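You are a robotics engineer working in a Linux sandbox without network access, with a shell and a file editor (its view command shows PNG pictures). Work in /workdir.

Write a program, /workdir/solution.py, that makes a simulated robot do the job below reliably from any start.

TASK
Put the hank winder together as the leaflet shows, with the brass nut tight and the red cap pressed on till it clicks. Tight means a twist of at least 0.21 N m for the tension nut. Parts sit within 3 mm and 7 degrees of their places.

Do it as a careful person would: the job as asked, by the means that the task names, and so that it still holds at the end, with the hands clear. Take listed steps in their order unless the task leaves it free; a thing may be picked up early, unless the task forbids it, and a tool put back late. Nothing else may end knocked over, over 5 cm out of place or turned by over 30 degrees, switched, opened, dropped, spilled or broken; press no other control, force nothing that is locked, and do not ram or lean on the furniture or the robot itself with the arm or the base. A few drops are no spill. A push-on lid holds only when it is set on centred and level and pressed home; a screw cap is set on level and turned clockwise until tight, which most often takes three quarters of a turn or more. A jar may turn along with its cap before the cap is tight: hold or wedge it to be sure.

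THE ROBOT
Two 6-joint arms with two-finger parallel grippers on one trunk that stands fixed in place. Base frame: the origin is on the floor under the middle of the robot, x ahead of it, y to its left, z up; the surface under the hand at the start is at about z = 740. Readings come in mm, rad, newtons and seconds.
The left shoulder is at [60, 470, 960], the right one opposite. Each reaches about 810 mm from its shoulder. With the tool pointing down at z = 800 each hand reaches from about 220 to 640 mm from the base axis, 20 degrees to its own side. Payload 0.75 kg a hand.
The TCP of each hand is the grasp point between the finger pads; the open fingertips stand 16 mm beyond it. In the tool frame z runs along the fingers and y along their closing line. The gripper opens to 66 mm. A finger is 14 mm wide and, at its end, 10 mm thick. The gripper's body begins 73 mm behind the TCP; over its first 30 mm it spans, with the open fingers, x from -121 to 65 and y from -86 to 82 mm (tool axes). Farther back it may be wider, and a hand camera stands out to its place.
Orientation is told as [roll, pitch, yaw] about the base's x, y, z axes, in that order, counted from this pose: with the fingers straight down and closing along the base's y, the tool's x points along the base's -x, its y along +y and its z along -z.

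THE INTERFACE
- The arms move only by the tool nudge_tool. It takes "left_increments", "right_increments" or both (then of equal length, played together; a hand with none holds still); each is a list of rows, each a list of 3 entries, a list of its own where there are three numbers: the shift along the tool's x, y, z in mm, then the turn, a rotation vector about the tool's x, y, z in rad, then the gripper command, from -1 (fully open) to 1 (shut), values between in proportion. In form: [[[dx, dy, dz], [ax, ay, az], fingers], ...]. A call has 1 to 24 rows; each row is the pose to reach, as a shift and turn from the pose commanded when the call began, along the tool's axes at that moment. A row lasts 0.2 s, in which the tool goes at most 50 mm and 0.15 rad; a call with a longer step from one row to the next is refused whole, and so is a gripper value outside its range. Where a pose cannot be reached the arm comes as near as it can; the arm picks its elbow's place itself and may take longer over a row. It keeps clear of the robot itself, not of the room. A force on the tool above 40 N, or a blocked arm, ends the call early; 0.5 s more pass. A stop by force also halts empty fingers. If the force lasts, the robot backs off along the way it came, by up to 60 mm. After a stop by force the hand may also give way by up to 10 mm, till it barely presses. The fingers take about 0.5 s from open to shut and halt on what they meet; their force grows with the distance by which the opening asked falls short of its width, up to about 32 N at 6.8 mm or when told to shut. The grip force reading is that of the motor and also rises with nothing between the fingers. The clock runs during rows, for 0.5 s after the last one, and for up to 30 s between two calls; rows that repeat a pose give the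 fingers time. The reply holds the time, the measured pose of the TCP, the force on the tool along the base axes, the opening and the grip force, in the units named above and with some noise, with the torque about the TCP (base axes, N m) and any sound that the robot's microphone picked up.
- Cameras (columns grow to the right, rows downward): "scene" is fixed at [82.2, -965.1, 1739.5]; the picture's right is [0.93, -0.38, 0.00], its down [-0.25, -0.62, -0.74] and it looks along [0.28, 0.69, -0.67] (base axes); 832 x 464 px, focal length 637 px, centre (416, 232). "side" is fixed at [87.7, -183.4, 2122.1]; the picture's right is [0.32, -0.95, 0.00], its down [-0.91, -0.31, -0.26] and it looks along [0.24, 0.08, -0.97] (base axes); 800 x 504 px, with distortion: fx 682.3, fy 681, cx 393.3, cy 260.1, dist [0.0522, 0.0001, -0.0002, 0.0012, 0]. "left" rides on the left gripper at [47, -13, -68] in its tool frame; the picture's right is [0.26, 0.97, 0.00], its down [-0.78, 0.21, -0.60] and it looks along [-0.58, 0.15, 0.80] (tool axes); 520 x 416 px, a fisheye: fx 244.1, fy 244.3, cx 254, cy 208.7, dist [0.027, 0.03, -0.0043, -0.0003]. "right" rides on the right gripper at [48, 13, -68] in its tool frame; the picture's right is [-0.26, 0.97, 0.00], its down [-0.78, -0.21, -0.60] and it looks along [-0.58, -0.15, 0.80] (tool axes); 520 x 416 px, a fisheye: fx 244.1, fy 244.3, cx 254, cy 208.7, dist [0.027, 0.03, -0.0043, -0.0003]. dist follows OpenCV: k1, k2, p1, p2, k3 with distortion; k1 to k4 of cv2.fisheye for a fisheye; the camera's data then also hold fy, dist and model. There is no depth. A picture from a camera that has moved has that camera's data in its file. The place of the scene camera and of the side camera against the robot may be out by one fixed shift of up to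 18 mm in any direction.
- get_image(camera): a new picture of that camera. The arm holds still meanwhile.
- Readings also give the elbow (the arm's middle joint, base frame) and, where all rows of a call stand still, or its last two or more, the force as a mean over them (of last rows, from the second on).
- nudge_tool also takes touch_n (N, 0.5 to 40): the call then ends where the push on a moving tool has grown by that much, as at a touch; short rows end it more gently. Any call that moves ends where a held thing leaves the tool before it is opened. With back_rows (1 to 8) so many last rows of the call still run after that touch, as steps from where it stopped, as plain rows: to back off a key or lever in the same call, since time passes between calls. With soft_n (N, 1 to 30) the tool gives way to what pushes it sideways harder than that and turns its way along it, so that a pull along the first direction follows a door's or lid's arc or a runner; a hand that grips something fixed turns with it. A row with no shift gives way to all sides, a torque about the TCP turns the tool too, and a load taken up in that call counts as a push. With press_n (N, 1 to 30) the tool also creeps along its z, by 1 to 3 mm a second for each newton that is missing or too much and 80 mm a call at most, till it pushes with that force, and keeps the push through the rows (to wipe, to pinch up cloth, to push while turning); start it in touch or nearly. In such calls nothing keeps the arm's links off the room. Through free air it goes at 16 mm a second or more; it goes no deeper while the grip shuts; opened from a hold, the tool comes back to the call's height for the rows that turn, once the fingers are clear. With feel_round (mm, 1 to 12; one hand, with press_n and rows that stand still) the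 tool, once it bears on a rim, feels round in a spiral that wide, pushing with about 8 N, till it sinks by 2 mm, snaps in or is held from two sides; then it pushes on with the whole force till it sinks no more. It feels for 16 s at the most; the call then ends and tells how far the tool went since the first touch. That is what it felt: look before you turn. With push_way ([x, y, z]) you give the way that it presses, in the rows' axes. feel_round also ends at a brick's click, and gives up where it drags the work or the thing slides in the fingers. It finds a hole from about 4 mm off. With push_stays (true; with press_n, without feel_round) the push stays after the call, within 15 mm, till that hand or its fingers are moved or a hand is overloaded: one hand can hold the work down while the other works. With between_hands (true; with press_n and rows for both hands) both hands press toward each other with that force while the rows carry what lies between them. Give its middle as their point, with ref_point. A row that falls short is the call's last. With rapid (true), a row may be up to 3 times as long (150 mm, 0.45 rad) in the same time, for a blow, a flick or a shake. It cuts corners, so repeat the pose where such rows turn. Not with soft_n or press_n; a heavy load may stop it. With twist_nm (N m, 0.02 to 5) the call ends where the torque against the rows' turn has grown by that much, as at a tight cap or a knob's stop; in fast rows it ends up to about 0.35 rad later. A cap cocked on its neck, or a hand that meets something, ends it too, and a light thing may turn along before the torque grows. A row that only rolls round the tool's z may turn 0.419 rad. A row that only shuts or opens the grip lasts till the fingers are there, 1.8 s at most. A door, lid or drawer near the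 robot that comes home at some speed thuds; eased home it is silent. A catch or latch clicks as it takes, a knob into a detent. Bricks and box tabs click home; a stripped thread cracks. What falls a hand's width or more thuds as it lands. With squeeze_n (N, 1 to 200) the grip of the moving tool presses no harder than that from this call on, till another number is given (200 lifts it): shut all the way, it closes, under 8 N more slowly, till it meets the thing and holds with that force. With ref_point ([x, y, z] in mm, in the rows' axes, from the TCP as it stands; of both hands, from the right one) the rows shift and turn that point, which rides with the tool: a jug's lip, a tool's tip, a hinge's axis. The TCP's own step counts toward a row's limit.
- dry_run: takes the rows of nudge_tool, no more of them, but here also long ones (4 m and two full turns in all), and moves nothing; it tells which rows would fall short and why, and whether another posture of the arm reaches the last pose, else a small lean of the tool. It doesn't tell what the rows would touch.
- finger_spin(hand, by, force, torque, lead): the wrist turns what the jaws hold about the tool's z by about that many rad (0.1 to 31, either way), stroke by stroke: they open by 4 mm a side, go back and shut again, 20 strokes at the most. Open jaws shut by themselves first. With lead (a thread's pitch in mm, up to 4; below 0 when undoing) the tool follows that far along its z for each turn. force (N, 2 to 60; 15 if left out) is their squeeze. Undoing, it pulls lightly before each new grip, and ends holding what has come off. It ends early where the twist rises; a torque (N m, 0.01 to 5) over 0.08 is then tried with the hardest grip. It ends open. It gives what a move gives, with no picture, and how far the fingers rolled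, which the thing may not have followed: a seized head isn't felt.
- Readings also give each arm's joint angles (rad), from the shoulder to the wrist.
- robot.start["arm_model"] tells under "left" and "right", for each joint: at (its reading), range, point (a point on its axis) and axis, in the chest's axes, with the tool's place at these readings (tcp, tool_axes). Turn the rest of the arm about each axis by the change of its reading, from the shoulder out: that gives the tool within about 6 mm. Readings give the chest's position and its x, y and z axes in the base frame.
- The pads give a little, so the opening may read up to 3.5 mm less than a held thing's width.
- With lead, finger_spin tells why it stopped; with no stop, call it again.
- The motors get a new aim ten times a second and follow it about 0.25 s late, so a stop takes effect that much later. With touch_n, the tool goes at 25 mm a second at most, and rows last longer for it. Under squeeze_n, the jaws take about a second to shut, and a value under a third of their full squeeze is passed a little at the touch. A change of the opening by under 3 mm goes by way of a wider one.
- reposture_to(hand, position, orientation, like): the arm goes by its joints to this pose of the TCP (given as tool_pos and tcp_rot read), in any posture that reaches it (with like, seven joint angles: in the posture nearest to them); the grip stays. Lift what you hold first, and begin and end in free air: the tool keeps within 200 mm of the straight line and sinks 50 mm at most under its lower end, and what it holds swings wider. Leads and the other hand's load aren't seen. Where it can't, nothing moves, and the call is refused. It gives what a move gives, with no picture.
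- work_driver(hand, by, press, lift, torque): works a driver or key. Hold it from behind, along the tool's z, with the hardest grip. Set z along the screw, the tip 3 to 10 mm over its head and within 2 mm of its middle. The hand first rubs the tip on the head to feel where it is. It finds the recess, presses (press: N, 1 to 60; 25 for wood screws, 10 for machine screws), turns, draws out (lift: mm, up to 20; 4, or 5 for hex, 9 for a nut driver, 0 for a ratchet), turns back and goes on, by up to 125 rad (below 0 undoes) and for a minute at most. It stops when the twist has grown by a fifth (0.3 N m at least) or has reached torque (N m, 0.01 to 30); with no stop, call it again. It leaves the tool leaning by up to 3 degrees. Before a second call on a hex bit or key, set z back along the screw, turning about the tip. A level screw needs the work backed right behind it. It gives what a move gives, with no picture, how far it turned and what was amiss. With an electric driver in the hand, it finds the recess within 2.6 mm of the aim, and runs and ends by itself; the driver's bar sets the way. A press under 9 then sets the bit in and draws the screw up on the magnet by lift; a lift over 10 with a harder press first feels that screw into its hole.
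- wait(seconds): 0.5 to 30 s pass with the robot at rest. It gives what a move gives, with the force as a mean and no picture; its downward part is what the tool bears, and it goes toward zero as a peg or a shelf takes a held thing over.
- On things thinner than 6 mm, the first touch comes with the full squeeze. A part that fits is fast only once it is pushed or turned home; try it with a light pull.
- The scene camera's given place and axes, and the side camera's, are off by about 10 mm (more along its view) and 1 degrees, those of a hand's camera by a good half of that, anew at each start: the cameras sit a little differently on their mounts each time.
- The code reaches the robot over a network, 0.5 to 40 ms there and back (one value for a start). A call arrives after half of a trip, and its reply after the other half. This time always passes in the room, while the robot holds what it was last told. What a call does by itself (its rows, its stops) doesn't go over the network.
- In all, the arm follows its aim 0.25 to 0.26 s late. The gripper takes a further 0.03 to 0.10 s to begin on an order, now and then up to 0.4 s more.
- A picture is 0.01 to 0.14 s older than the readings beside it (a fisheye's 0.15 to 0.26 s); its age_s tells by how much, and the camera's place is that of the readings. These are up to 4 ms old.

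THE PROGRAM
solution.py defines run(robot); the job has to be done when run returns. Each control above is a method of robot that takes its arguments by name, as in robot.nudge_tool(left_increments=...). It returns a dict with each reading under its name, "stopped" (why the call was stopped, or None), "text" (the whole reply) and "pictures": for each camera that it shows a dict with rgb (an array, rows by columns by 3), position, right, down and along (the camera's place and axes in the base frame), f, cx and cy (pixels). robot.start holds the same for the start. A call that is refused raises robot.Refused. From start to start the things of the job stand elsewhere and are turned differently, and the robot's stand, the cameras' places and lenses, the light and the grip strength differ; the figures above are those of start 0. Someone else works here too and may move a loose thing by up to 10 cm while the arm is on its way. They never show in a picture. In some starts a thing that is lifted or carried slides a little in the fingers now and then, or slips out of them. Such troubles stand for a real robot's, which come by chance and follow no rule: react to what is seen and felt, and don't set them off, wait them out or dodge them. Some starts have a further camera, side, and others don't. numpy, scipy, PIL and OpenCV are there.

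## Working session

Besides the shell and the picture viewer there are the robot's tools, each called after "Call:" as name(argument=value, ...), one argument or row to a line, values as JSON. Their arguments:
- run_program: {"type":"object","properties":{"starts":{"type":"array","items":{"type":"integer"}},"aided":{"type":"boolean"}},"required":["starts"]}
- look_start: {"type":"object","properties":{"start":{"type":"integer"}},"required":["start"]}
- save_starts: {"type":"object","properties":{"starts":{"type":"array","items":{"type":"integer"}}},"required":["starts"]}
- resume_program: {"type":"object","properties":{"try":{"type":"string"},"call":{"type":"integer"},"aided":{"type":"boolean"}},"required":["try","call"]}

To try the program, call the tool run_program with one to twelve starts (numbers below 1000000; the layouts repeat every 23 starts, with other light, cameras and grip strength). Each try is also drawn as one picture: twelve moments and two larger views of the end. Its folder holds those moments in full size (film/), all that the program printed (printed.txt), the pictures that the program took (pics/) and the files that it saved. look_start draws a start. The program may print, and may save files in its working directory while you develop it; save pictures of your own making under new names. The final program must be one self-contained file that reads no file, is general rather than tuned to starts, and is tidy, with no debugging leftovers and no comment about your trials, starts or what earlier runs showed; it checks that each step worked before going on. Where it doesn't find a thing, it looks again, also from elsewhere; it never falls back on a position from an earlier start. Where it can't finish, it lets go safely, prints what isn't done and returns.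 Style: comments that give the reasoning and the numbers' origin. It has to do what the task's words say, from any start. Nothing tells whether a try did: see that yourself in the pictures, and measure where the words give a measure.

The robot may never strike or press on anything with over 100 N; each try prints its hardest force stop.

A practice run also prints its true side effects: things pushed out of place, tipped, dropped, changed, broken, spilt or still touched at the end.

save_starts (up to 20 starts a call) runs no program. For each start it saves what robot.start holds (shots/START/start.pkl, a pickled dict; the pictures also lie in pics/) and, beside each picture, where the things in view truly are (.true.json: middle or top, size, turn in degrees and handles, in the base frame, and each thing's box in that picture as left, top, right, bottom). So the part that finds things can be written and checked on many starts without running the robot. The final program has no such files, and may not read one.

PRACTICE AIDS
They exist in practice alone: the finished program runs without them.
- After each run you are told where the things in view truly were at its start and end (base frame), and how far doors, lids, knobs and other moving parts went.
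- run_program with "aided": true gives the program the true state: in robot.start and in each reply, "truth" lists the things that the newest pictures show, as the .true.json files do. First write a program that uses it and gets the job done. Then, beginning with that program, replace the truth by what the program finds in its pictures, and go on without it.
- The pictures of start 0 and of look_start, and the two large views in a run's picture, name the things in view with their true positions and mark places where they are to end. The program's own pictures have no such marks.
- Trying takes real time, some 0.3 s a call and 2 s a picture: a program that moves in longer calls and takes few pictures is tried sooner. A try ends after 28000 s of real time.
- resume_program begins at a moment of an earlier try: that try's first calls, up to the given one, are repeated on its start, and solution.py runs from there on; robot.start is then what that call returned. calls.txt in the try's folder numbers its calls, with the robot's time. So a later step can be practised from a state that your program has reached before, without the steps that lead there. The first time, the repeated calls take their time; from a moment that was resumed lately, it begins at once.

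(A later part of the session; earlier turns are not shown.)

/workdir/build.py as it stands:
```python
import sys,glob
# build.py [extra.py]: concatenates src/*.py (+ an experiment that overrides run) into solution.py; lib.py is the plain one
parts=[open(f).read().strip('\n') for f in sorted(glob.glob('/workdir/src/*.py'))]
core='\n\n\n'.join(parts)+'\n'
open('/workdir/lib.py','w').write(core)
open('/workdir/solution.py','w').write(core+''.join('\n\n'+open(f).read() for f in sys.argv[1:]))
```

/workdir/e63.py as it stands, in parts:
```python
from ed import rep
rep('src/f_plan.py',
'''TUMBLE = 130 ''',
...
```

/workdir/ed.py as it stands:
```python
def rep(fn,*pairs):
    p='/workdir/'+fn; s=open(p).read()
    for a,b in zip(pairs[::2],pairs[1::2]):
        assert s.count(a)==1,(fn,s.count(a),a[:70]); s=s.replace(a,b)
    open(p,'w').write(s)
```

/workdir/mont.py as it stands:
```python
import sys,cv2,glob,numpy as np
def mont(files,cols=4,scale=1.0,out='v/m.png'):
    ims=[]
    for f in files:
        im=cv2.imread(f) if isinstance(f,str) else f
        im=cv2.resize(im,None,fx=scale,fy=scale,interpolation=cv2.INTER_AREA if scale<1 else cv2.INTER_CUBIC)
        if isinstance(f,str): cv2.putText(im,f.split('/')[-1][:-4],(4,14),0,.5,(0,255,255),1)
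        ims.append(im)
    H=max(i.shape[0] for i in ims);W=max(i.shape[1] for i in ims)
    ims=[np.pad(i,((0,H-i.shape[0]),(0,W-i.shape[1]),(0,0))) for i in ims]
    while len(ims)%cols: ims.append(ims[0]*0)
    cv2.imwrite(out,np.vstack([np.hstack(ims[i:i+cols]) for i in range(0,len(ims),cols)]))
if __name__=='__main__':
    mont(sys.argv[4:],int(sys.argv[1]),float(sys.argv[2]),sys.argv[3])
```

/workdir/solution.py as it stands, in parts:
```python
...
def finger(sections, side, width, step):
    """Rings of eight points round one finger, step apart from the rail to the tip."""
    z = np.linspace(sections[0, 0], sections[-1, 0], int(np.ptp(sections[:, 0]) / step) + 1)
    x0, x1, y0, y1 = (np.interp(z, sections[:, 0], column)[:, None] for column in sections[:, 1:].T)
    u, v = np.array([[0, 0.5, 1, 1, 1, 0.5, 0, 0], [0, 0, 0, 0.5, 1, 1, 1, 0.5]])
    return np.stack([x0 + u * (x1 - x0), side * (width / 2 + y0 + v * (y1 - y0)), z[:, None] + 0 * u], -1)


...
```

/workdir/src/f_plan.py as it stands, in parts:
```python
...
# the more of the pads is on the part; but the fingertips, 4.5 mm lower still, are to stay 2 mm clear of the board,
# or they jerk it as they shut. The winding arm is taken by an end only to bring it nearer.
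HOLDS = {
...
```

View /workdir/v/m.png

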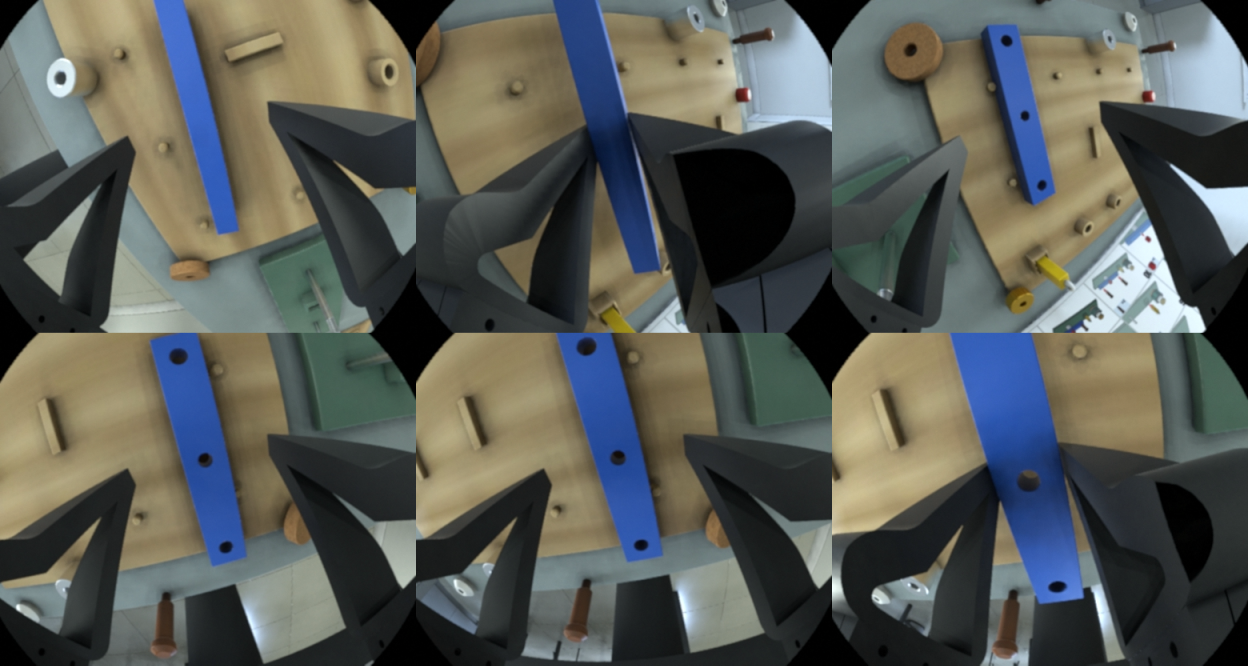

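```bash
cd /workdir && python build.py && awk 'length>120{print FILENAME":"FNR}' solution.py; diff bak/solution_035.py solution.py; python -m pyflakes solution.py 2>&1 | head -3; mkdir -p bak/src_039 && cp src/* bak/src_039/ && cp solution.py bak/solution_039.py; (timeout 280 python mc.py 'range(100,125)' > v/mcA.txt 2>&1 & timeout 280 python mc.py 'range(125,150)' > v/mcB.txt 2>&1; wait); cut -c1-220 v/mcA.txt v/mcB.txt
```

```text
1373c1373
<     GUIDE: [(0, z, width, azimuth, cost) for z, cost in ((30, 0), (38, 0.2), (46, 0.8))
---
>     GUIDE: [(0, z, width, azimuth, cost) for z, cost in ((30, 0), (38, 0.2), (46, 0.8), (20, 1), (10, 1.5))
1380a1381,1383
> # If the winding arm stands on its narrow side, it is taken across its thickness, near the upper edge, to be laid flat.
> ON_EDGE = at(ARM.middle) @ about(X, 90 * DEG) @ at(-ARM.half[1] * Z)
> EDGE_HOLDS = [(x, 22, 16, 0, abs(x) / 50) for x in (0, -35, 35, -65, 65)]
1393c1396
<     def __init__(self, shape, hold, lean):
---
>     def __init__(self, shape, hold, lean, on_edge=False):
1396c1399,1400
<         self.lean, self.fits = lean, x == 0 and abs(lean) < 56 * DEG
---
>         self.tool = ON_EDGE @ self.tool if on_edge else self.tool
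>         self.lean, self.fits = lean, x == 0 and abs(lean) < 56 * DEG and not on_edge
1461a1466
>         self.grasps += [[Grasp(ARM, hold, lean, True) for lean in leans] for hold in EDGE_HOLDS if self.shape is ARM]
1484,1486c1489,1492
<         variants = [(poses, 0)]
<         if shape is ARM:  # it rolls into line with the pads as they close, which lets the tool lean across it
<             variants += [(poses @ at(shape.middle) @ about(X, skew * DEG) @ at(-shape.middle), 0.07 * abs(skew))
---
>         variants, length = [(poses, 0)], X if shape is ARM else Z
>         lying = abs(rotate(T, length)[2]) < 0.7
>         if lying and not shape.round:  # a bar rolls into line with the closing pads, so the tool may lean across it
>             variants += [(poses @ at(shape.middle) @ about(length, skew * DEG) @ at(-shape.middle), 0.07 * abs(skew))
1488,1489c1494,1495
<         elif abs(T[2, 2]) < 0.7:  # a thin part on its side leaves little room under its axis
<             variants.append((at(2.5 * Z) @ poses, 0.6))
---
>         if lying and shape is not ARM:  # a thin part on its side leaves little room under its axis
>             variants += [(at(2.5 * Z) @ poses, cost + 0.6) for poses, cost in variants]
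1544,1546c1550,1552
<     def set_down(self, spot, tilt, grasp):
<         """The part's poses, all round, resting on spot with its axis tilted about the closing line."""
<         T = about(grasp.tool[:3, 1], tilt) @ at(-self.shape.middle)
---
>     def set_down(self, spot, axis, tilt):
>         """The part's poses, all round, resting on spot with a tilt about one of its own axes."""
>         T = about(axis, tilt) @ at(-self.shape.middle)
1569a1576,1577
>         # On its narrow side the winding arm tips over at 30 degrees; rolled by 40, it leaves room for the lower finger.
>         tipping = [(50, 0), (-50, 0)]
1575c1583,1585
<                 for tilt, penalty in tilts:
---
>                 tool = move.grasp.tool
>                 axis, choices = (X, tipping) if abs(tool[2, 1]) > 0.7 else (tool[:3, 1], tilts)
>                 for tilt, penalty in choices:
1577,1580c1587,1589
<                     tool = move.grasp.tool
<                     if cost < best.cost and axis_of(about(tool[:3, 1], tilt * DEG) @ tool)[2] < -0.49:
<                         poses = self.set_down(spot, tilt * DEG, move.grasp)
<                         rests = self.set_down(spot, round(tilt / 90) * 90 * DEG, move.grasp)
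---
>                     if cost < best.cost and axis_of(about(axis, tilt * DEG) @ tool)[2] < -0.49:
>                         poses = self.set_down(spot, axis, tilt * DEG)
>                         rests = self.set_down(spot, axis, int(tilt / 90) * 90 * DEG)
python3.13: No module named pyflakes
119 7 d cap:[peg] board[63, -39, 758] leaf -108 reach 679/676 tilt 0 yaw 0 r[311, 291, 0, 0, 0] l[328, 321, 0, 0, 0] picks 0
1 of 25 relays 8.0 cpu 258.929626001
143 4 guide: board[90, -125, 775] leaf -167 reach 714/752 tilt 0 yaw 0 r[0, 0, 0, 0, 0] l[0, 0, 0, 0, 0] picks 0
148 8 peg: board[95, -152, 759] leaf -193 reach 726/649 tilt 84 yaw -160 r[111, 100, 0, 0, 0] l[518, 487, 0, 0, 0] picks 0
2 of 25 relays 7.16 cpu 237.505899205
```

```bash
cd /workdir && python - <<'EOF'
from ed import rep
rep('src/f_plan.py','''# or they jerk it as they shut. The winding arm is taken by an end only to bring it nearer.''',
'''# or they jerk it as they shut. A bar is taken by an end or by its foot only to move it to a better spot.''',
'''        # On its narrow side the winding arm tips over at 30 degrees; rolled by 40, it leaves room for the lower finger.
''','''        # On its narrow side the winding arm tips over at 30 degrees, atan(16 / 28). It is let go at 40, which is 50
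        # from flat; that still leaves room for the lower finger.
''')
EOF
python build.py && awk 'length>120{print FILENAME":"FNR}' solution.py; cp src/* bak/src_039/ && cp solution.py bak/solution_039.py; python -c "import solution"
```

```text
(no output)
```

Call:
run_program(
  starts=[5012,5013,5014,5015,5016,5017,5018,5019,5020,5021,5022,5027],
  aided=false,
)

```text
start 5012: the program ran to its end; ended at 1372 s after 793 calls; force stops 0; side effects: none; picture: runs/039_start5012/film.png
truly, at the start (base frame, mm): cork drag washer middle [399.0, -28.0, 755.0], turned -90.0 degrees; feed spool middle [359.0, 280.0, 766.0], turned -62.0 degrees; tension cone middle [433.0, 272.0, 755.0], turned 172.0 degrees; line guide middle [560.0, -30.0, 782.0], turned -90.0 degrees; arm bush middle [396.0, 68.0, 763.0], turned -173.0 degrees; winding arm middle [637.0, 51.0, 748.0], turned -96.0 degrees; hank peg middle [381.0, -73.0, 782.0], turned -174.0 degrees; hank peg middle [379.0, -117.0, 773.0], turned 92.0 degrees; tension nut middle [321.0, 170.0, 753.0], turned -91.0 degrees; spindle cap middle [307.0, -158.0, 749.0], turned 32.0 degrees; winder parts board middle [470.0, 95.0, 752.0], turned -90.0 degrees; winder base middle [460.0, -265.0, 787.0], turned -90.0 degrees
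truly, at the end (base frame, mm): cork drag washer middle [459.0, -150.0, 760.0], turned -97.0 degrees; feed spool middle [460.0, -150.0, 786.0], turned 43.0 degrees; tension cone middle [460.0, -150.0, 814.0], turned 106.0 degrees; line guide middle [460.0, -212.0, 787.0], turned -90.0 degrees; arm bush middle [460.0, -330.0, 768.0], turned -169.0 degrees; winding arm middle [460.0, -329.0, 790.0], turned 90.0 degrees; hank peg middle [460.0, -395.0, 816.0], turned 144.0 degrees; hank peg middle [461.0, -264.0, 816.0], turned 72.0 degrees; tension nut middle [460.0, -150.0, 831.0], turned 140.0 degrees; spindle cap middle [460.0, -330.0, 808.0], turned 14.0 degrees; yellow beaded hook middle [377.0, -558.0, 756.0], turned -82.0 degrees; blue beaded hook middle [463.0, -575.0, 756.0], turned -96.0 degrees; yellow rig braid middle [391.0, -663.0, 750.0]; winder base middle [460.0, -265.0, 787.0], turned -90.0 degrees; blue rig braid middle [471.0, -678.0, 750.0]; rig parts board middle [470.0, -675.0, 747.0], turned -90.0 degrees
The winder is put together.

start 5013: the program ran to its end; ended at 1374 s after 805 calls; force stops 0; side effects: none; picture: runs/039_start5013/film.png
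truly, at the start (base frame, mm): cork drag washer middle [320.0, -76.0, 752.0], turned 1.0 degrees; feed spool middle [601.0, 228.0, 766.0], turned -165.0 degrees; tension cone middle [390.0, 191.0, 757.0], turned -20.0 degrees; line guide middle [560.0, -80.0, 782.0], turned -90.0 degrees; arm bush middle [307.0, 185.0, 753.0], turned 80.0 degrees; winding arm middle [460.0, 85.0, 765.0], turned -90.0 degrees; hank peg middle [644.0, 108.0, 749.0], turned -80.0 degrees; hank peg middle [638.0, -29.0, 773.0], turned -46.0 degrees; tension nut middle [433.0, -33.0, 758.0], turned 33.0 degrees; spindle cap middle [618.0, -161.0, 749.0], turned 31.0 degrees; winder parts board middle [470.0, 45.0, 752.0], turned -90.0 degrees; winder base middle [460.0, -315.0, 787.0], turned -90.0 degrees
truly, at the end (base frame, mm): cork drag washer middle [458.0, -200.0, 760.0], turned 14.0 degrees; feed spool middle [458.0, -200.0, 786.0], turned -34.0 degrees; tension cone middle [459.0, -200.0, 814.0], turned -67.0 degrees; line guide middle [459.0, -263.0, 787.0], turned 90.0 degrees; arm bush middle [459.0, -380.0, 768.0], turned -30.0 degrees; winding arm middle [459.0, -380.0, 790.0], turned -89.0 degrees; hank peg middle [460.0, -445.0, 816.0], turned -89.0 degrees; hank peg middle [458.0, -315.0, 816.0], turned -167.0 degrees; tension nut middle [459.0, -200.0, 831.0], turned -7.0 degrees; spindle cap middle [460.0, -380.0, 808.0], turned -13.0 degrees; yellow beaded hook middle [377.0, -608.0, 756.0], turned -82.0 degrees; blue beaded hook middle [462.0, -626.0, 756.0], turned -96.0 degrees; winder base middle [459.0, -315.0, 787.0], turned -90.0 degrees; yellow rig braid middle [390.0, -713.0, 750.0]; red beaded hook middle [559.0, -612.0, 756.0], turned -76.0 degrees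; blue rig braid middle [470.0, -728.0, 750.0]
The winder is put together.

start 5014: the program ran to its end; ended at 1330 s after 803 calls; force stops 0; side effects: none; picture: runs/039_start5014/film.png
truly, at the start (base frame, mm): cork drag washer middle [405.0, 86.0, 755.0], turned 110.0 degrees; feed spool middle [649.0, -45.0, 760.0], turned -63.0 degrees; tension cone middle [308.0, -43.0, 748.0], turned 107.0 degrees; line guide middle [560.0, -130.0, 782.0], turned -90.0 degrees; arm bush middle [451.0, 192.0, 754.0], turned -41.0 degrees; winding arm middle [580.0, 98.0, 760.0], turned 11.0 degrees; hank peg middle [310.0, 182.0, 773.0], turned -110.0 degrees; hank peg middle [574.0, -226.0, 773.0], turned 65.0 degrees; tension nut middle [511.0, 20.0, 758.0], turned 85.0 degrees; spindle cap middle [299.0, 77.0, 749.0], turned -137.0 degrees; winder parts board middle [470.0, -5.0, 752.0], turned -90.0 degrees; winder base middle [460.0, -365.0, 787.0], turned -90.0 degrees
truly, at the end (base frame, mm): cork drag washer middle [460.0, -250.0, 760.0], turned 44.0 degrees; feed spool middle [460.0, -250.0, 786.0], turned 107.0 degrees; tension cone middle [460.0, -250.0, 814.0], turned -19.0 degrees; line guide middle [460.0, -313.0, 787.0], turned -90.0 degrees; arm bush middle [459.0, -430.0, 768.0], turned -94.0 degrees; winding arm middle [460.0, -430.0, 790.0], turned -90.0 degrees; hank peg middle [461.0, -495.0, 816.0], turned -172.0 degrees; hank peg middle [460.0, -365.0, 816.0], turned 55.0 degrees; tension nut middle [460.0, -250.0, 831.0], turned 7.0 degrees; spindle cap middle [460.0, -430.0, 808.0], turned -156.0 degrees; winder base middle [460.0, -365.0, 787.0], turned -90.0 degrees; yellow beaded hook middle [377.0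, -658.0, 756.0], turned -82.0 degrees; blue beaded hook middle [462.0, -676.0, 756.0], turned -96.0 degrees; yellow rig braid middle [390.0, -763.0, 750.0]; red beaded hook middle [559.0, -662.0, 756.0], turned -76.0 degrees
The winding arm: the fingers closed to 30.1 mm, not to its 28 mm.
The winding arm: the fingers closed to 30.1 mm, not to its 28 mm.
The winder is put together.

start 5015: the program ran to its end; ended at 1339 s after 819 calls; force stops 0; side effects: none; picture: runs/039_start5015/film.png
truly, at the start (base frame, mm): cork drag washer middle [361.0, -80.0, 753.0], turned -160.0 degrees; feed spool middle [623.0, 67.0, 766.0], turned -97.0 degrees; tension cone middle [639.0, 195.0, 748.0], turned -98.0 degrees; line guide middle [560.0, -30.0, 782.0], turned -90.0 degrees; arm bush middle [302.0, 236.0, 753.0], turned -85.0 degrees; winding arm middle [460.0, 135.0, 765.0], turned -90.0 degrees; hank peg middle [535.0, 277.0, 773.0], turned 41.0 degrees; hank peg middle [577.0, -112.0, 773.0], turned -103.0 degrees; tension nut middle [345.0, 183.0, 758.0], turned -153.0 degrees; spindle cap middle [532.0, 42.0, 758.0], turned -47.0 degrees; winder parts board middle [470.0, 95.0, 752.0], turned -90.0 degrees; winder base middle [460.0, -265.0, 787.0], turned -90.0 degrees
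truly, at the end (base frame, mm): cork drag washer middle [459.0, -149.0, 760.0], turned 143.0 degrees; feed spool middle [460.0, -150.0, 786.0], turned 152.0 degrees; tension cone middle [460.0, -150.0, 814.0], turned -34.0 degrees; line guide middle [459.0, -213.0, 787.0], turned -90.0 degrees; arm bush middle [459.0, -330.0, 768.0], turned -92.0 degrees; winding arm middle [460.0, -330.0, 790.0], turned -91.0 degrees; hank peg middle [461.0, -265.0, 816.0], turned -22.0 degrees; hank peg middle [458.0, -395.0, 816.0], turned -154.0 degrees; tension nut middle [460.0, -150.0, 831.0], turned 153.0 degrees; spindle cap middle [460.0, -330.0, 808.0], turned -118.0 degrees; yellow beaded hook middle [377.0, -558.0, 756.0], turned -82.0 degrees; blue beaded hook middle [462.0, -576.0, 756.0], turned -96.0 degrees; yellow rig braid middle [390.0, -663.0, 750.0]; winder base middle [460.0, -265.0, 787.0], turned -90.0 degrees; blue rig braid middle [470.0, -678.0, 750.0]; rig parts board middle [470.0, -675.0, 747.0], turned -90.0 degrees
The winder is put together.

start 5016: the program ran to its end; ended at 1341 s after 833 calls; force stops 0; side effects: none; picture: runs/039_start5016/film.png
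truly, at the start (base frame, mm): cork drag washer middle [344.0, -1.0, 754.0], turned -108.0 degrees; feed spool middle [572.0, 161.0, 769.0], turned 95.0 degrees; tension cone middle [611.0, -104.0, 748.0], turned 69.0 degrees; line guide middle [576.0, -24.0, 782.0], turned -92.0 degrees; arm bush middle [358.0, 130.0, 763.0], turned -2.0 degrees; winding arm middle [480.0, 143.0, 765.0], turned -92.0 degrees; hank peg middle [531.0, 49.0, 782.0], turned -140.0 degrees; hank peg middle [390.0, 286.0, 773.0], turned 73.0 degrees; tension nut middle [418.0, 55.0, 758.0], turned -78.0 degrees; spindle cap middle [497.0, -48.0, 758.0], turned -54.0 degrees; winder base middle [460.0, -265.0, 787.0], turned -90.0 degrees; winder parts board middle [489.0, 103.0, 752.0], turned -92.0 degrees
truly, at the end (base frame, mm): cork drag washer middle [459.0, -150.0, 760.0], turned -55.0 degrees; feed spool middle [460.0, -150.0, 786.0], turned 39.0 degrees; tension cone middle [459.0, -150.0, 814.0], turned -10.0 degrees; line guide middle [460.0, -213.0, 787.0], turned 90.0 degrees; arm bush middle [460.0, -329.0, 768.0], turned -56.0 degrees; winding arm middle [460.0, -330.0, 790.0], turned 90.0 degrees; hank peg middle [460.0, -265.0, 816.0], turned -165.0 degrees; hank peg middle [461.0, -396.0, 816.0], turned 16.0 degrees; tension nut middle [459.0, -150.0, 831.0], turned -101.0 degrees; spindle cap middle [460.0, -330.0, 808.0], turned -79.0 degrees; yellow beaded hook middle [377.0, -558.0, 756.0], turned -82.0 degrees; blue beaded hook middle [462.0, -576.0, 756.0], turned -96.0 degrees; yellow rig braid middle [390.0, -663.0, 750.0]; winder base middle [460.0, -265.0, 787.0], turned -90.0 degrees; blue rig braid middle [470.0, -678.0, 750.0]; rig parts board middle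 [470.0, -675.0, 747.0], turned -90.0 degrees
The winder is put together.

start 5017: the program ran to its end; ended at 1310 s after 775 calls; force stops 0; side effects: none; picture: runs/039_start5017/film.png
truly, at the start (base frame, mm): cork drag washer middle [310.0, -3.0, 746.0], turned -175.0 degrees; feed spool middle [470.0, 101.0, 769.0], turned 119.0 degrees; tension cone middle [614.0, 55.0, 757.0], turned -54.0 degrees; line guide middle [566.0, 23.0, 782.0], turned -90.0 degrees; arm bush middle [306.0, 162.0, 753.0], turned 88.0 degrees; winding arm middle [453.0, 243.0, 764.0], turned -105.0 degrees; hank peg middle [300.0, 121.0, 773.0], turned -96.0 degrees; hank peg middle [609.0, -52.0, 773.0], turned 92.0 degrees; tension nut middle [522.0, 179.0, 758.0], turned 119.0 degrees; spindle cap middle [345.0, 67.0, 758.0], turned 73.0 degrees; winder base middle [460.0, -215.0, 787.0], turned -90.0 degrees; winder parts board middle [476.0, 148.0, 752.0], turned -90.0 degrees
truly, at the end (base frame, mm): cork drag washer middle [460.0, -100.0, 760.0], turned 159.0 degrees; feed spool middle [460.0, -100.0, 786.0], turned -123.0 degrees; tension cone middle [460.0, -100.0, 814.0], turned -143.0 degrees; line guide middle [460.0, -162.0, 787.0], turned -90.0 degrees; arm bush middle [460.0, -280.0, 768.0], turned 152.0 degrees; winding arm middle [460.0, -280.0, 790.0], turned -91.0 degrees; hank peg middle [460.0, -345.0, 816.0], turned 164.0 degrees; hank peg middle [462.0, -215.0, 816.0], turned -63.0 degrees; tension nut middle [460.0, -100.0, 831.0], turned 57.0 degrees; spindle cap middle [460.0, -280.0, 808.0], turned 29.0 degrees; yellow beaded hook middle [377.0, -508.0, 756.0], turned -82.0 degrees; blue beaded hook middle [462.0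, -526.0, 756.0], turned -96.0 degrees; yellow rig braid middle [390.0, -613.0, 750.0]; yellow lead weight middle [396.0, -697.0, 757.0], turned -104.0 degrees; blue rig braid middle [470.0, -628.0, 750.0]; rig parts board middle [470.0, -625.0, 747.0], turned -90.0 degrees
The winder is put together.

start 5018: the program ran to its end; ended at 1439 s after 882 calls; force stops 0; side effects: none; picture: runs/039_start5018/film.png
truly, at the start (base frame, mm): cork drag washer middle [375.0, -25.0, 755.0], turned -90.0 degrees; feed spool middle [569.0, 174.0, 769.0], turned 165.0 degrees; tension cone middle [490.0, 29.0, 757.0], turned -160.0 degrees; line guide middle [560.0, -30.0, 782.0], turned -90.0 degrees; arm bush middle [377.0, -105.0, 753.0], turned 17.0 degrees; winding arm middle [621.0, -74.0, 756.0], turned 176.0 degrees; hank peg middle [637.0, 115.0, 773.0], turned -70.0 degrees; hank peg middle [546.0, -126.0, 773.0], turned -165.0 degrees; tension nut middle [317.0, 285.0, 749.0], turned -24.0 degrees; spindle cap middle [519.0, 85.0, 758.0], turned 87.0 degrees; winder base middle [460.0, -265.0, 787.0], turned -90.0 degrees; winder parts board middle [470.0, 95.0, 752.0], turned -90.0 degrees
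truly, at the end (base frame, mm): cork drag washer middle [460.0, -149.0, 760.0], turned -77.0 degrees; feed spool middle [460.0, -150.0, 786.0], turned -46.0 degrees; tension cone middle [460.0, -150.0, 814.0], turned -167.0 degrees; line guide middle [460.0, -213.0, 787.0], turned -90.0 degrees; arm bush middle [459.0, -330.0, 768.0], turned 108.0 degrees; winding arm middle [460.0, -330.0, 790.0], turned -91.0 degrees; hank peg middle [462.0, -264.0, 816.0], turned -78.0 degrees; hank peg middle [458.0, -394.0, 816.0], turned 38.0 degrees; tension nut middle [460.0, -150.0, 831.0], turned -98.0 degrees; spindle cap middle [460.0, -330.0, 808.0], turned 37.0 degrees; yellow beaded hook middle [377.0, -558.0, 756.0], turned -82.0 degrees; blue beaded hook middle [462.0, -576.0, 756.0], turned -96.0 degrees; yellow rig braid middle [390.0, -663.0, 750.0]; winder base middle [460.0, -265.0, 787.0], turned -90.0 degrees; blue rig braid middle [470.0, -678.0, 750.0]; rig parts board middle [470.0, -675.0, 747.0], turned -90.0 degrees
The spool: not where it was: spool.
The winder is put together.

start 5019: the program ran to its end; ended at 1398 s after 828 calls; force stops 0; side effects: none; picture: runs/039_start5019/film.png
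truly, at the start (base frame, mm): cork drag washer middle [307.0, 87.0, 746.0], turned 119.0 degrees; feed spool middle [530.0, -12.0, 769.0], turned 110.0 degrees; tension cone middle [411.0, 199.0, 748.0], turned 39.0 degrees; line guide middle [560.0, -130.0, 782.0], turned -90.0 degrees; arm bush middle [299.0, -119.0, 753.0], turned -84.0 degrees; winding arm middle [460.0, 35.0, 765.0], turned -90.0 degrees; hank peg middle [352.0, -72.0, 782.0], turned 6.0 degrees; hank peg middle [620.0, 86.0, 773.0], turned 80.0 degrees; tension nut middle [480.0, -97.0, 758.0], turned -139.0 degrees; spindle cap middle [405.0, -196.0, 751.0], turned -179.0 degrees; winder base middle [460.0, -365.0, 787.0], turned -90.0 degrees; winder parts board middle [470.0, -5.0, 752.0], turned -90.0 degrees
truly, at the end (base frame, mm): cork drag washer middle [459.0, -250.0, 760.0], turned 69.0 degrees; feed spool middle [460.0, -250.0, 786.0], turned 24.0 degrees; tension cone middle [459.0, -250.0, 814.0], turned -62.0 degrees; line guide middle [460.0, -313.0, 787.0], turned -89.0 degrees; arm bush middle [459.0, -430.0, 768.0], turned 26.0 degrees; winding arm middle [460.0, -430.0, 790.0], turned -91.0 degrees; hank peg middle [458.0, -495.0, 816.0], turned -49.0 degrees; hank peg middle [462.0, -365.0, 816.0], turned 13.0 degrees; tension nut middle [459.0, -250.0, 831.0], turned 174.0 degrees; spindle cap middle [460.0, -430.0, 808.0], turned 129.0 degrees; yellow beaded hook middle [377.0, -658.0, 756.0], turned -82.0 degrees; winder base middle [460.0, -365.0, 787.0], turned -90.0 degrees; blue beaded hook middle [463.0, -675.0, 756.0], turned -96.0 degrees; yellow rig braid middle [391.0, -763.0, 750.0]; red beaded hook middle [559.0, -662.0, 756.0], turned -76.0 degrees
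The winding arm: the fingers closed to 30.0 mm, not to its 28 mm.
The winding arm: the fingers closed to 30.6 mm, not to its 28 mm.
The winder is put together.

start 5020: the program ran to its end; ended at 1398 s after 856 calls; force stops 0; side effects: none; picture: runs/039_start5020/film.png
truly, at the start (base frame, mm): cork drag washer middle [547.0, -62.0, 755.0], turned -98.0 degrees; feed spool middle [686.0, 106.0, 765.0], turned -2.0 degrees; tension cone middle [361.0, 275.0, 748.0], turned -154.0 degrees; line guide middle [610.0, -30.0, 782.0], turned -90.0 degrees; arm bush middle [546.0, 45.0, 763.0], turned -45.0 degrees; winding arm middle [523.0, 125.0, 757.0], turned -169.0 degrees; hank peg middle [579.0, 198.0, 782.0], turned 67.0 degrees; hank peg middle [471.0, 202.0, 782.0], turned 86.0 degrees; tension nut middle [459.0, 55.0, 758.0], turned 154.0 degrees; spindle cap middle [390.0, -90.0, 751.0], turned -3.0 degrees; winder parts board middle [520.0, 95.0, 752.0], turned -90.0 degrees; winder base middle [510.0, -265.0, 787.0], turned -90.0 degrees
truly, at the end (base frame, mm): cork drag washer middle [510.0, -150.0, 760.0], turned -107.0 degrees; feed spool middle [510.0, -150.0, 786.0], turned 158.0 degrees; tension cone middle [510.0, -150.0, 814.0], turned -101.0 degrees; line guide middle [510.0, -213.0, 787.0], turned 89.0 degrees; arm bush middle [510.0, -330.0, 768.0], turned -78.0 degrees; winding arm middle [510.0, -330.0, 790.0], turned 91.0 degrees; hank peg middle [509.0, -265.0, 816.0], turned 16.0 degrees; hank peg middle [511.0, -395.0, 816.0], turned 30.0 degrees; tension nut middle [510.0, -150.0, 831.0], turned 115.0 degrees; spindle cap middle [510.0, -330.0, 808.0], turned -39.0 degrees; yellow beaded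 hook middle [427.0, -558.0, 756.0], turned -82.0 degrees; blue beaded hook middle [512.0, -576.0, 756.0], turned -96.0 degrees; yellow rig braid middle [440.0, -663.0, 750.0]; winder base middle [510.0, -265.0, 787.0], turned -90.0 degrees; blue rig braid middle [520.0, -678.0, 750.0]; rig parts board middle [520.0, -675.0, 747.0], turned -90.0 degrees
The winder is put together.

start 5021: the program ran to its end; ended at 1298 s after 792 calls; force stops 0; side effects: none; picture: runs/039_start5021/film.png
truly, at the start (base frame, mm): cork drag washer middle [362.0, -99.0, 746.0], turned -136.0 degrees; feed spool middle [459.0, 263.0, 769.0], turned -100.0 degrees; tension cone middle [619.0, 126.0, 754.0], turned -134.0 degrees; line guide middle [560.0, -30.0, 782.0], turned -90.0 degrees; arm bush middle [314.0, 4.0, 754.0], turned -10.0 degrees; winding arm middle [572.0, 20.0, 757.0], turned -180.0 degrees; hank peg middle [566.0, 261.0, 782.0], turned 149.0 degrees; hank peg middle [298.0, -57.0, 773.0], turned 148.0 degrees; tension nut middle [510.0, 78.0, 758.0], turned -60.0 degrees; spindle cap middle [303.0, 59.0, 749.0], turned -149.0 degrees; winder base middle [460.0, -265.0, 787.0], turned -90.0 degrees; winder parts board middle [470.0, 95.0, 752.0], turned -90.0 degrees
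truly, at the end (base frame, mm): cork drag washer middle [459.0, -150.0, 760.0], turned -120.0 degrees; feed spool middle [460.0, -150.0, 786.0], turned -9.0 degrees; tension cone middle [459.0, -150.0, 814.0], turned -28.0 degrees; line guide middle [459.0, -213.0, 787.0], turned -90.0 degrees; arm bush middle [459.0, -330.0, 768.0], turned -55.0 degrees; winding arm middle [460.0, -330.0, 790.0], turned 90.0 degrees; hank peg middle [460.0, -395.0, 816.0], turned 75.0 degrees; hank peg middle [459.0, -265.0, 816.0], turned 136.0 degrees; tension nut middle [459.0, -150.0, 831.0], turned -149.0 degrees; spindle cap middle [460.0, -330.0, 808.0], turned -133.0 degrees; yellow beaded hook middle [377.0, -558.0, 756.0], turned -82.0 degrees; blue beaded hook middle [462.0, -576.0, 756.0], turned -96.0 degrees; yellow rig braid middle [390.0, -663.0, 750.0]; winder base middle [460.0, -265.0, 787.0], turned -90.0 degrees; blue rig braid middle [470.0, -678.0, 750.0]; rig parts board middle [470.0, -675.0, 747.0], turned -90.0 degrees
The winder is put together.

start 5022: the program ran to its end; ended at 1241 s after 742 calls; force stops 0; side effects: none; picture: runs/039_start5022/film.png
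truly, at the start (base frame, mm): cork drag washer middle [614.0, -80.0, 754.0], turned 45.0 degrees; feed spool middle [657.0, 97.0, 760.0], turned -153.0 degrees; tension cone middle [341.0, 18.0, 757.0], turned -18.0 degrees; line guide middle [560.0, -130.0, 782.0], turned -90.0 degrees; arm bush middle [437.0, -108.0, 763.0], turned 148.0 degrees; winding arm middle [431.0, 79.0, 762.0], turned 101.0 degrees; hank peg middle [336.0, 142.0, 782.0], turned -171.0 degrees; hank peg middle [473.0, -35.0, 782.0], turned -96.0 degrees; tension nut middle [320.0, -75.0, 753.0], turned 8.0 degrees; spindle cap middle [308.0, -33.0, 751.0], turned 92.0 degrees; winder base middle [460.0, -365.0, 787.0], turned -90.0 degrees; winder parts board middle [470.0, -5.0, 752.0], turned -90.0 degrees; yellow beaded hook middle [377.0, -658.0, 756.0], turned -82.0 degrees
truly, at the end (base frame, mm): cork drag washer middle [458.0, -250.0, 760.0], turned -98.0 degrees; feed spool middle [458.0, -250.0, 786.0], turned 167.0 degrees; tension cone middle [459.0, -250.0, 814.0], turned 53.0 degrees; line guide middle [459.0, -313.0, 787.0], turned -89.0 degrees; arm bush middle [459.0, -431.0, 768.0], turned 117.0 degrees; winding arm middle [460.0, -430.0, 790.0], turned 91.0 degrees; hank peg middle [461.0, -495.0, 816.0], turned 128.0 degrees; hank peg middle [458.0, -365.0, 816.0], turned -110.0 degrees; tension nut middle [458.0, -250.0, 831.0], turned 36.0 degrees; spindle cap middle [459.0, -430.0, 808.0], turned -138.0 degrees; yellow beaded hook middle [377.0, -658.0, 756.0], turned -82.0 degrees; winder base middle [459.0, -365.0, 787.0], turned -90.0 degrees; blue beaded hook middle [462.0, -676.0, 756.0], turned -96.0 degrees; yellow rig braid middle [390.0, -763.0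, 750.0]; red beaded hook middle [559.0, -662.0, 756.0], turned -76.0 degrees
The winder is put together.

start 5027: the program ran to its end; ended at 1268 s after 762 calls; force stops 0; side effects: none; picture: runs/039_start5027/film.png
truly, at the start (base frame, mm): cork drag washer middle [471.0, 259.0, 755.0], turned -159.0 degrees; feed spool middle [583.0, 245.0, 769.0], turned 40.0 degrees; tension cone middle [367.0, 89.0, 757.0], turned -107.0 degrees; line guide middle [560.0, -30.0, 782.0], turned -90.0 degrees; arm bush middle [297.0, 188.0, 753.0], turned 90.0 degrees; winding arm middle [488.0, 88.0, 762.0], turned 72.0 degrees; hank peg middle [650.0, 172.0, 773.0], turned 176.0 degrees; hank peg middle [645.0, 121.0, 773.0], turned -131.0 degrees; tension nut middle [349.0, -40.0, 758.0], turned 91.0 degrees; spindle cap middle [367.0, 29.0, 758.0], turned 112.0 degrees; winder base middle [460.0, -265.0, 787.0], turned -90.0 degrees; winder parts board middle [470.0, 95.0, 752.0], turned -90.0 degrees
truly, at the end (base frame, mm): cork drag washer middle [460.0, -149.0, 760.0], turned 79.0 degrees; feed spool middle [460.0, -150.0, 786.0], turned 178.0 degrees; tension cone middle [460.0, -150.0, 814.0], turned 175.0 degrees; line guide middle [460.0, -213.0, 787.0], turned 90.0 degrees; arm bush middle [460.0, -330.0, 768.0], turned -143.0 degrees; winding arm middle [461.0, -329.0, 790.0], turned 89.0 degrees; hank peg middle [460.0, -394.0, 816.0], turned 96.0 degrees; hank peg middle [462.0, -264.0, 816.0], turned 134.0 degrees; tension nut middle [460.0, -150.0, 831.0], turned 54.0 degrees; spindle cap middle [460.0, -330.0, 808.0], turned 64.0 degrees; yellow beaded hook middle [377.0, -558.0, 756.0], turned -82.0 degrees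; blue beaded hook middle [463.0, -575.0, 756.0], turned -96.0 degrees; yellow rig braid middle [391.0, -663.0, 750.0]; winder base middle [460.0, -265.0, 787.0], turned -90.0 degrees; blue rig braid middle [471.0, -678.0, 750.0]; rig parts board middle [470.0, -675.0, 747.0], turned -90.0 degrees
The winder is put together.
```

```bash
cd /workdir && python - <<'EOF'
import cv2,numpy as np
ims=[cv2.imread(f'runs/039_start{s}/film.png')[620:980,0:640] for s in (5014,5018,5019,5027)]
cv2.imwrite('v/m.png',np.vstack([np.hstack(ims[:2]),np.hstack(ims[2:])]))
EOF
ls runs/039_start5019/pics/*.png | xargs -n1 basename | tail -42 | tr '\n' ' '
```

```text
539_right.png 544_right.png 548_right.png 561_right.png 565_right.png 569_left.png 575_right.png 589_right.png 593_right.png 597_left.png 603_right.png 615_right.png 625_right.png 628_right.png 641_right.png 656_right.png 661_right.png 665_right.png 669_right.png 683_right.png 693_right.png 699_left.png 713_left.png 723_left.png 729_right.png 747_right.png 765_right.png 768_right.png 773_left.png 789_left.png 800_left.png 805_right.png 819_right.png 834_right.png 839_right.png 842_right.png 858_right.png 872_right.png 877_right.png 881_right.png 885_right.png 888_right.png 
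```

View /workdir/v/m.png

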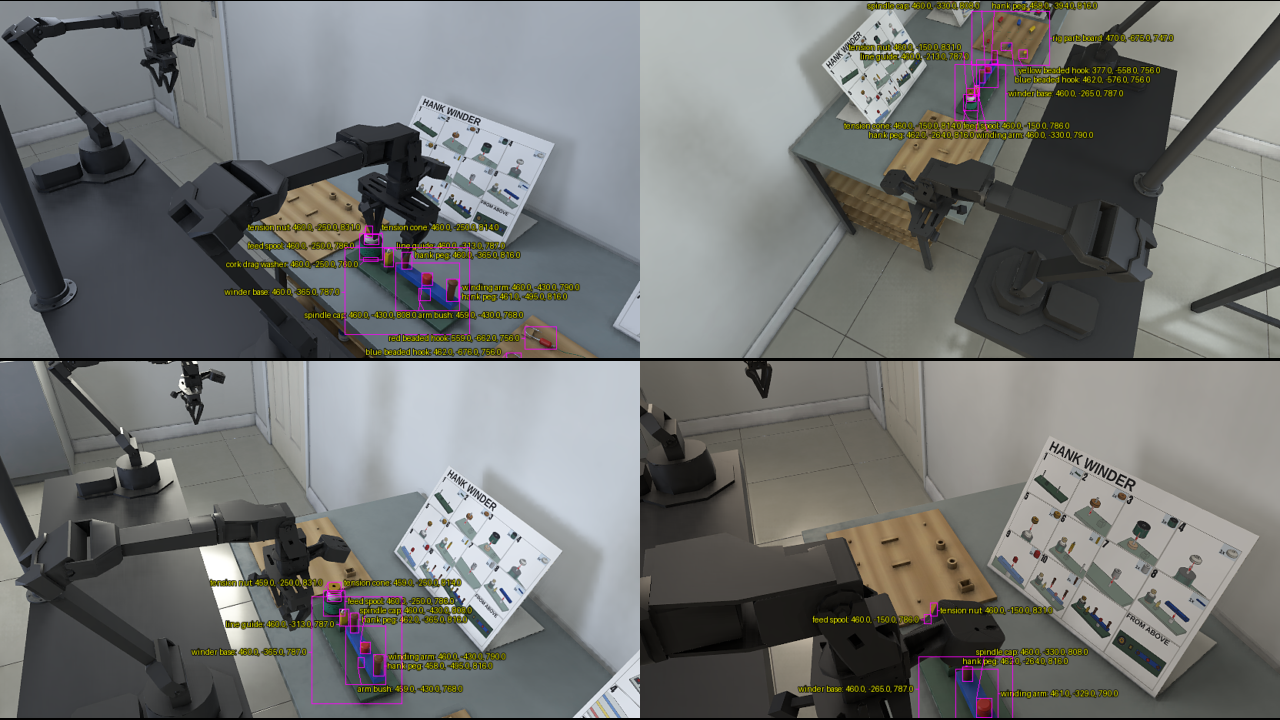

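```bash
cd /workdir && P=runs/039_start5019/pics && python mont.py 4 0.62 v/m.png $P/548_right.png $P/565_right.png $P/575_right.png $P/593_right.png $P/603_right.png $P/615_right.png $P/625_right.png $P/628_right.png; grep -l "fingers closed" runs/03[0-9]_*/printed.txt runs/03[0-9]_*/say.txt 2>/dev/null | tr '\n' ' '; grep -h -B3 "fingers closed" runs/03[0-4]_*/say.txt | cut -c1-140 | head -40
```

```text
runs/033_start2002/printed.txt runs/033_start2006/printed.txt runs/035_start4007/printed.txt runs/035_start4012/printed.txt runs/039_start5014/printed.txt runs/039_start5019/printed.txt runs/034_start3003/say.txt 524 879 SEEN bush 56 
529 893 MOVE 57 winding arm [489.7  83.8 763. ] tilt 27 l lean -35 z 11 cost 5.1 relay tilt 0
536 902  miss [-0.4  0.6 -0.8]
539 906 PRINT The winding arm: the fingers closed to 30.1 mm, not to its 28 mm.
```

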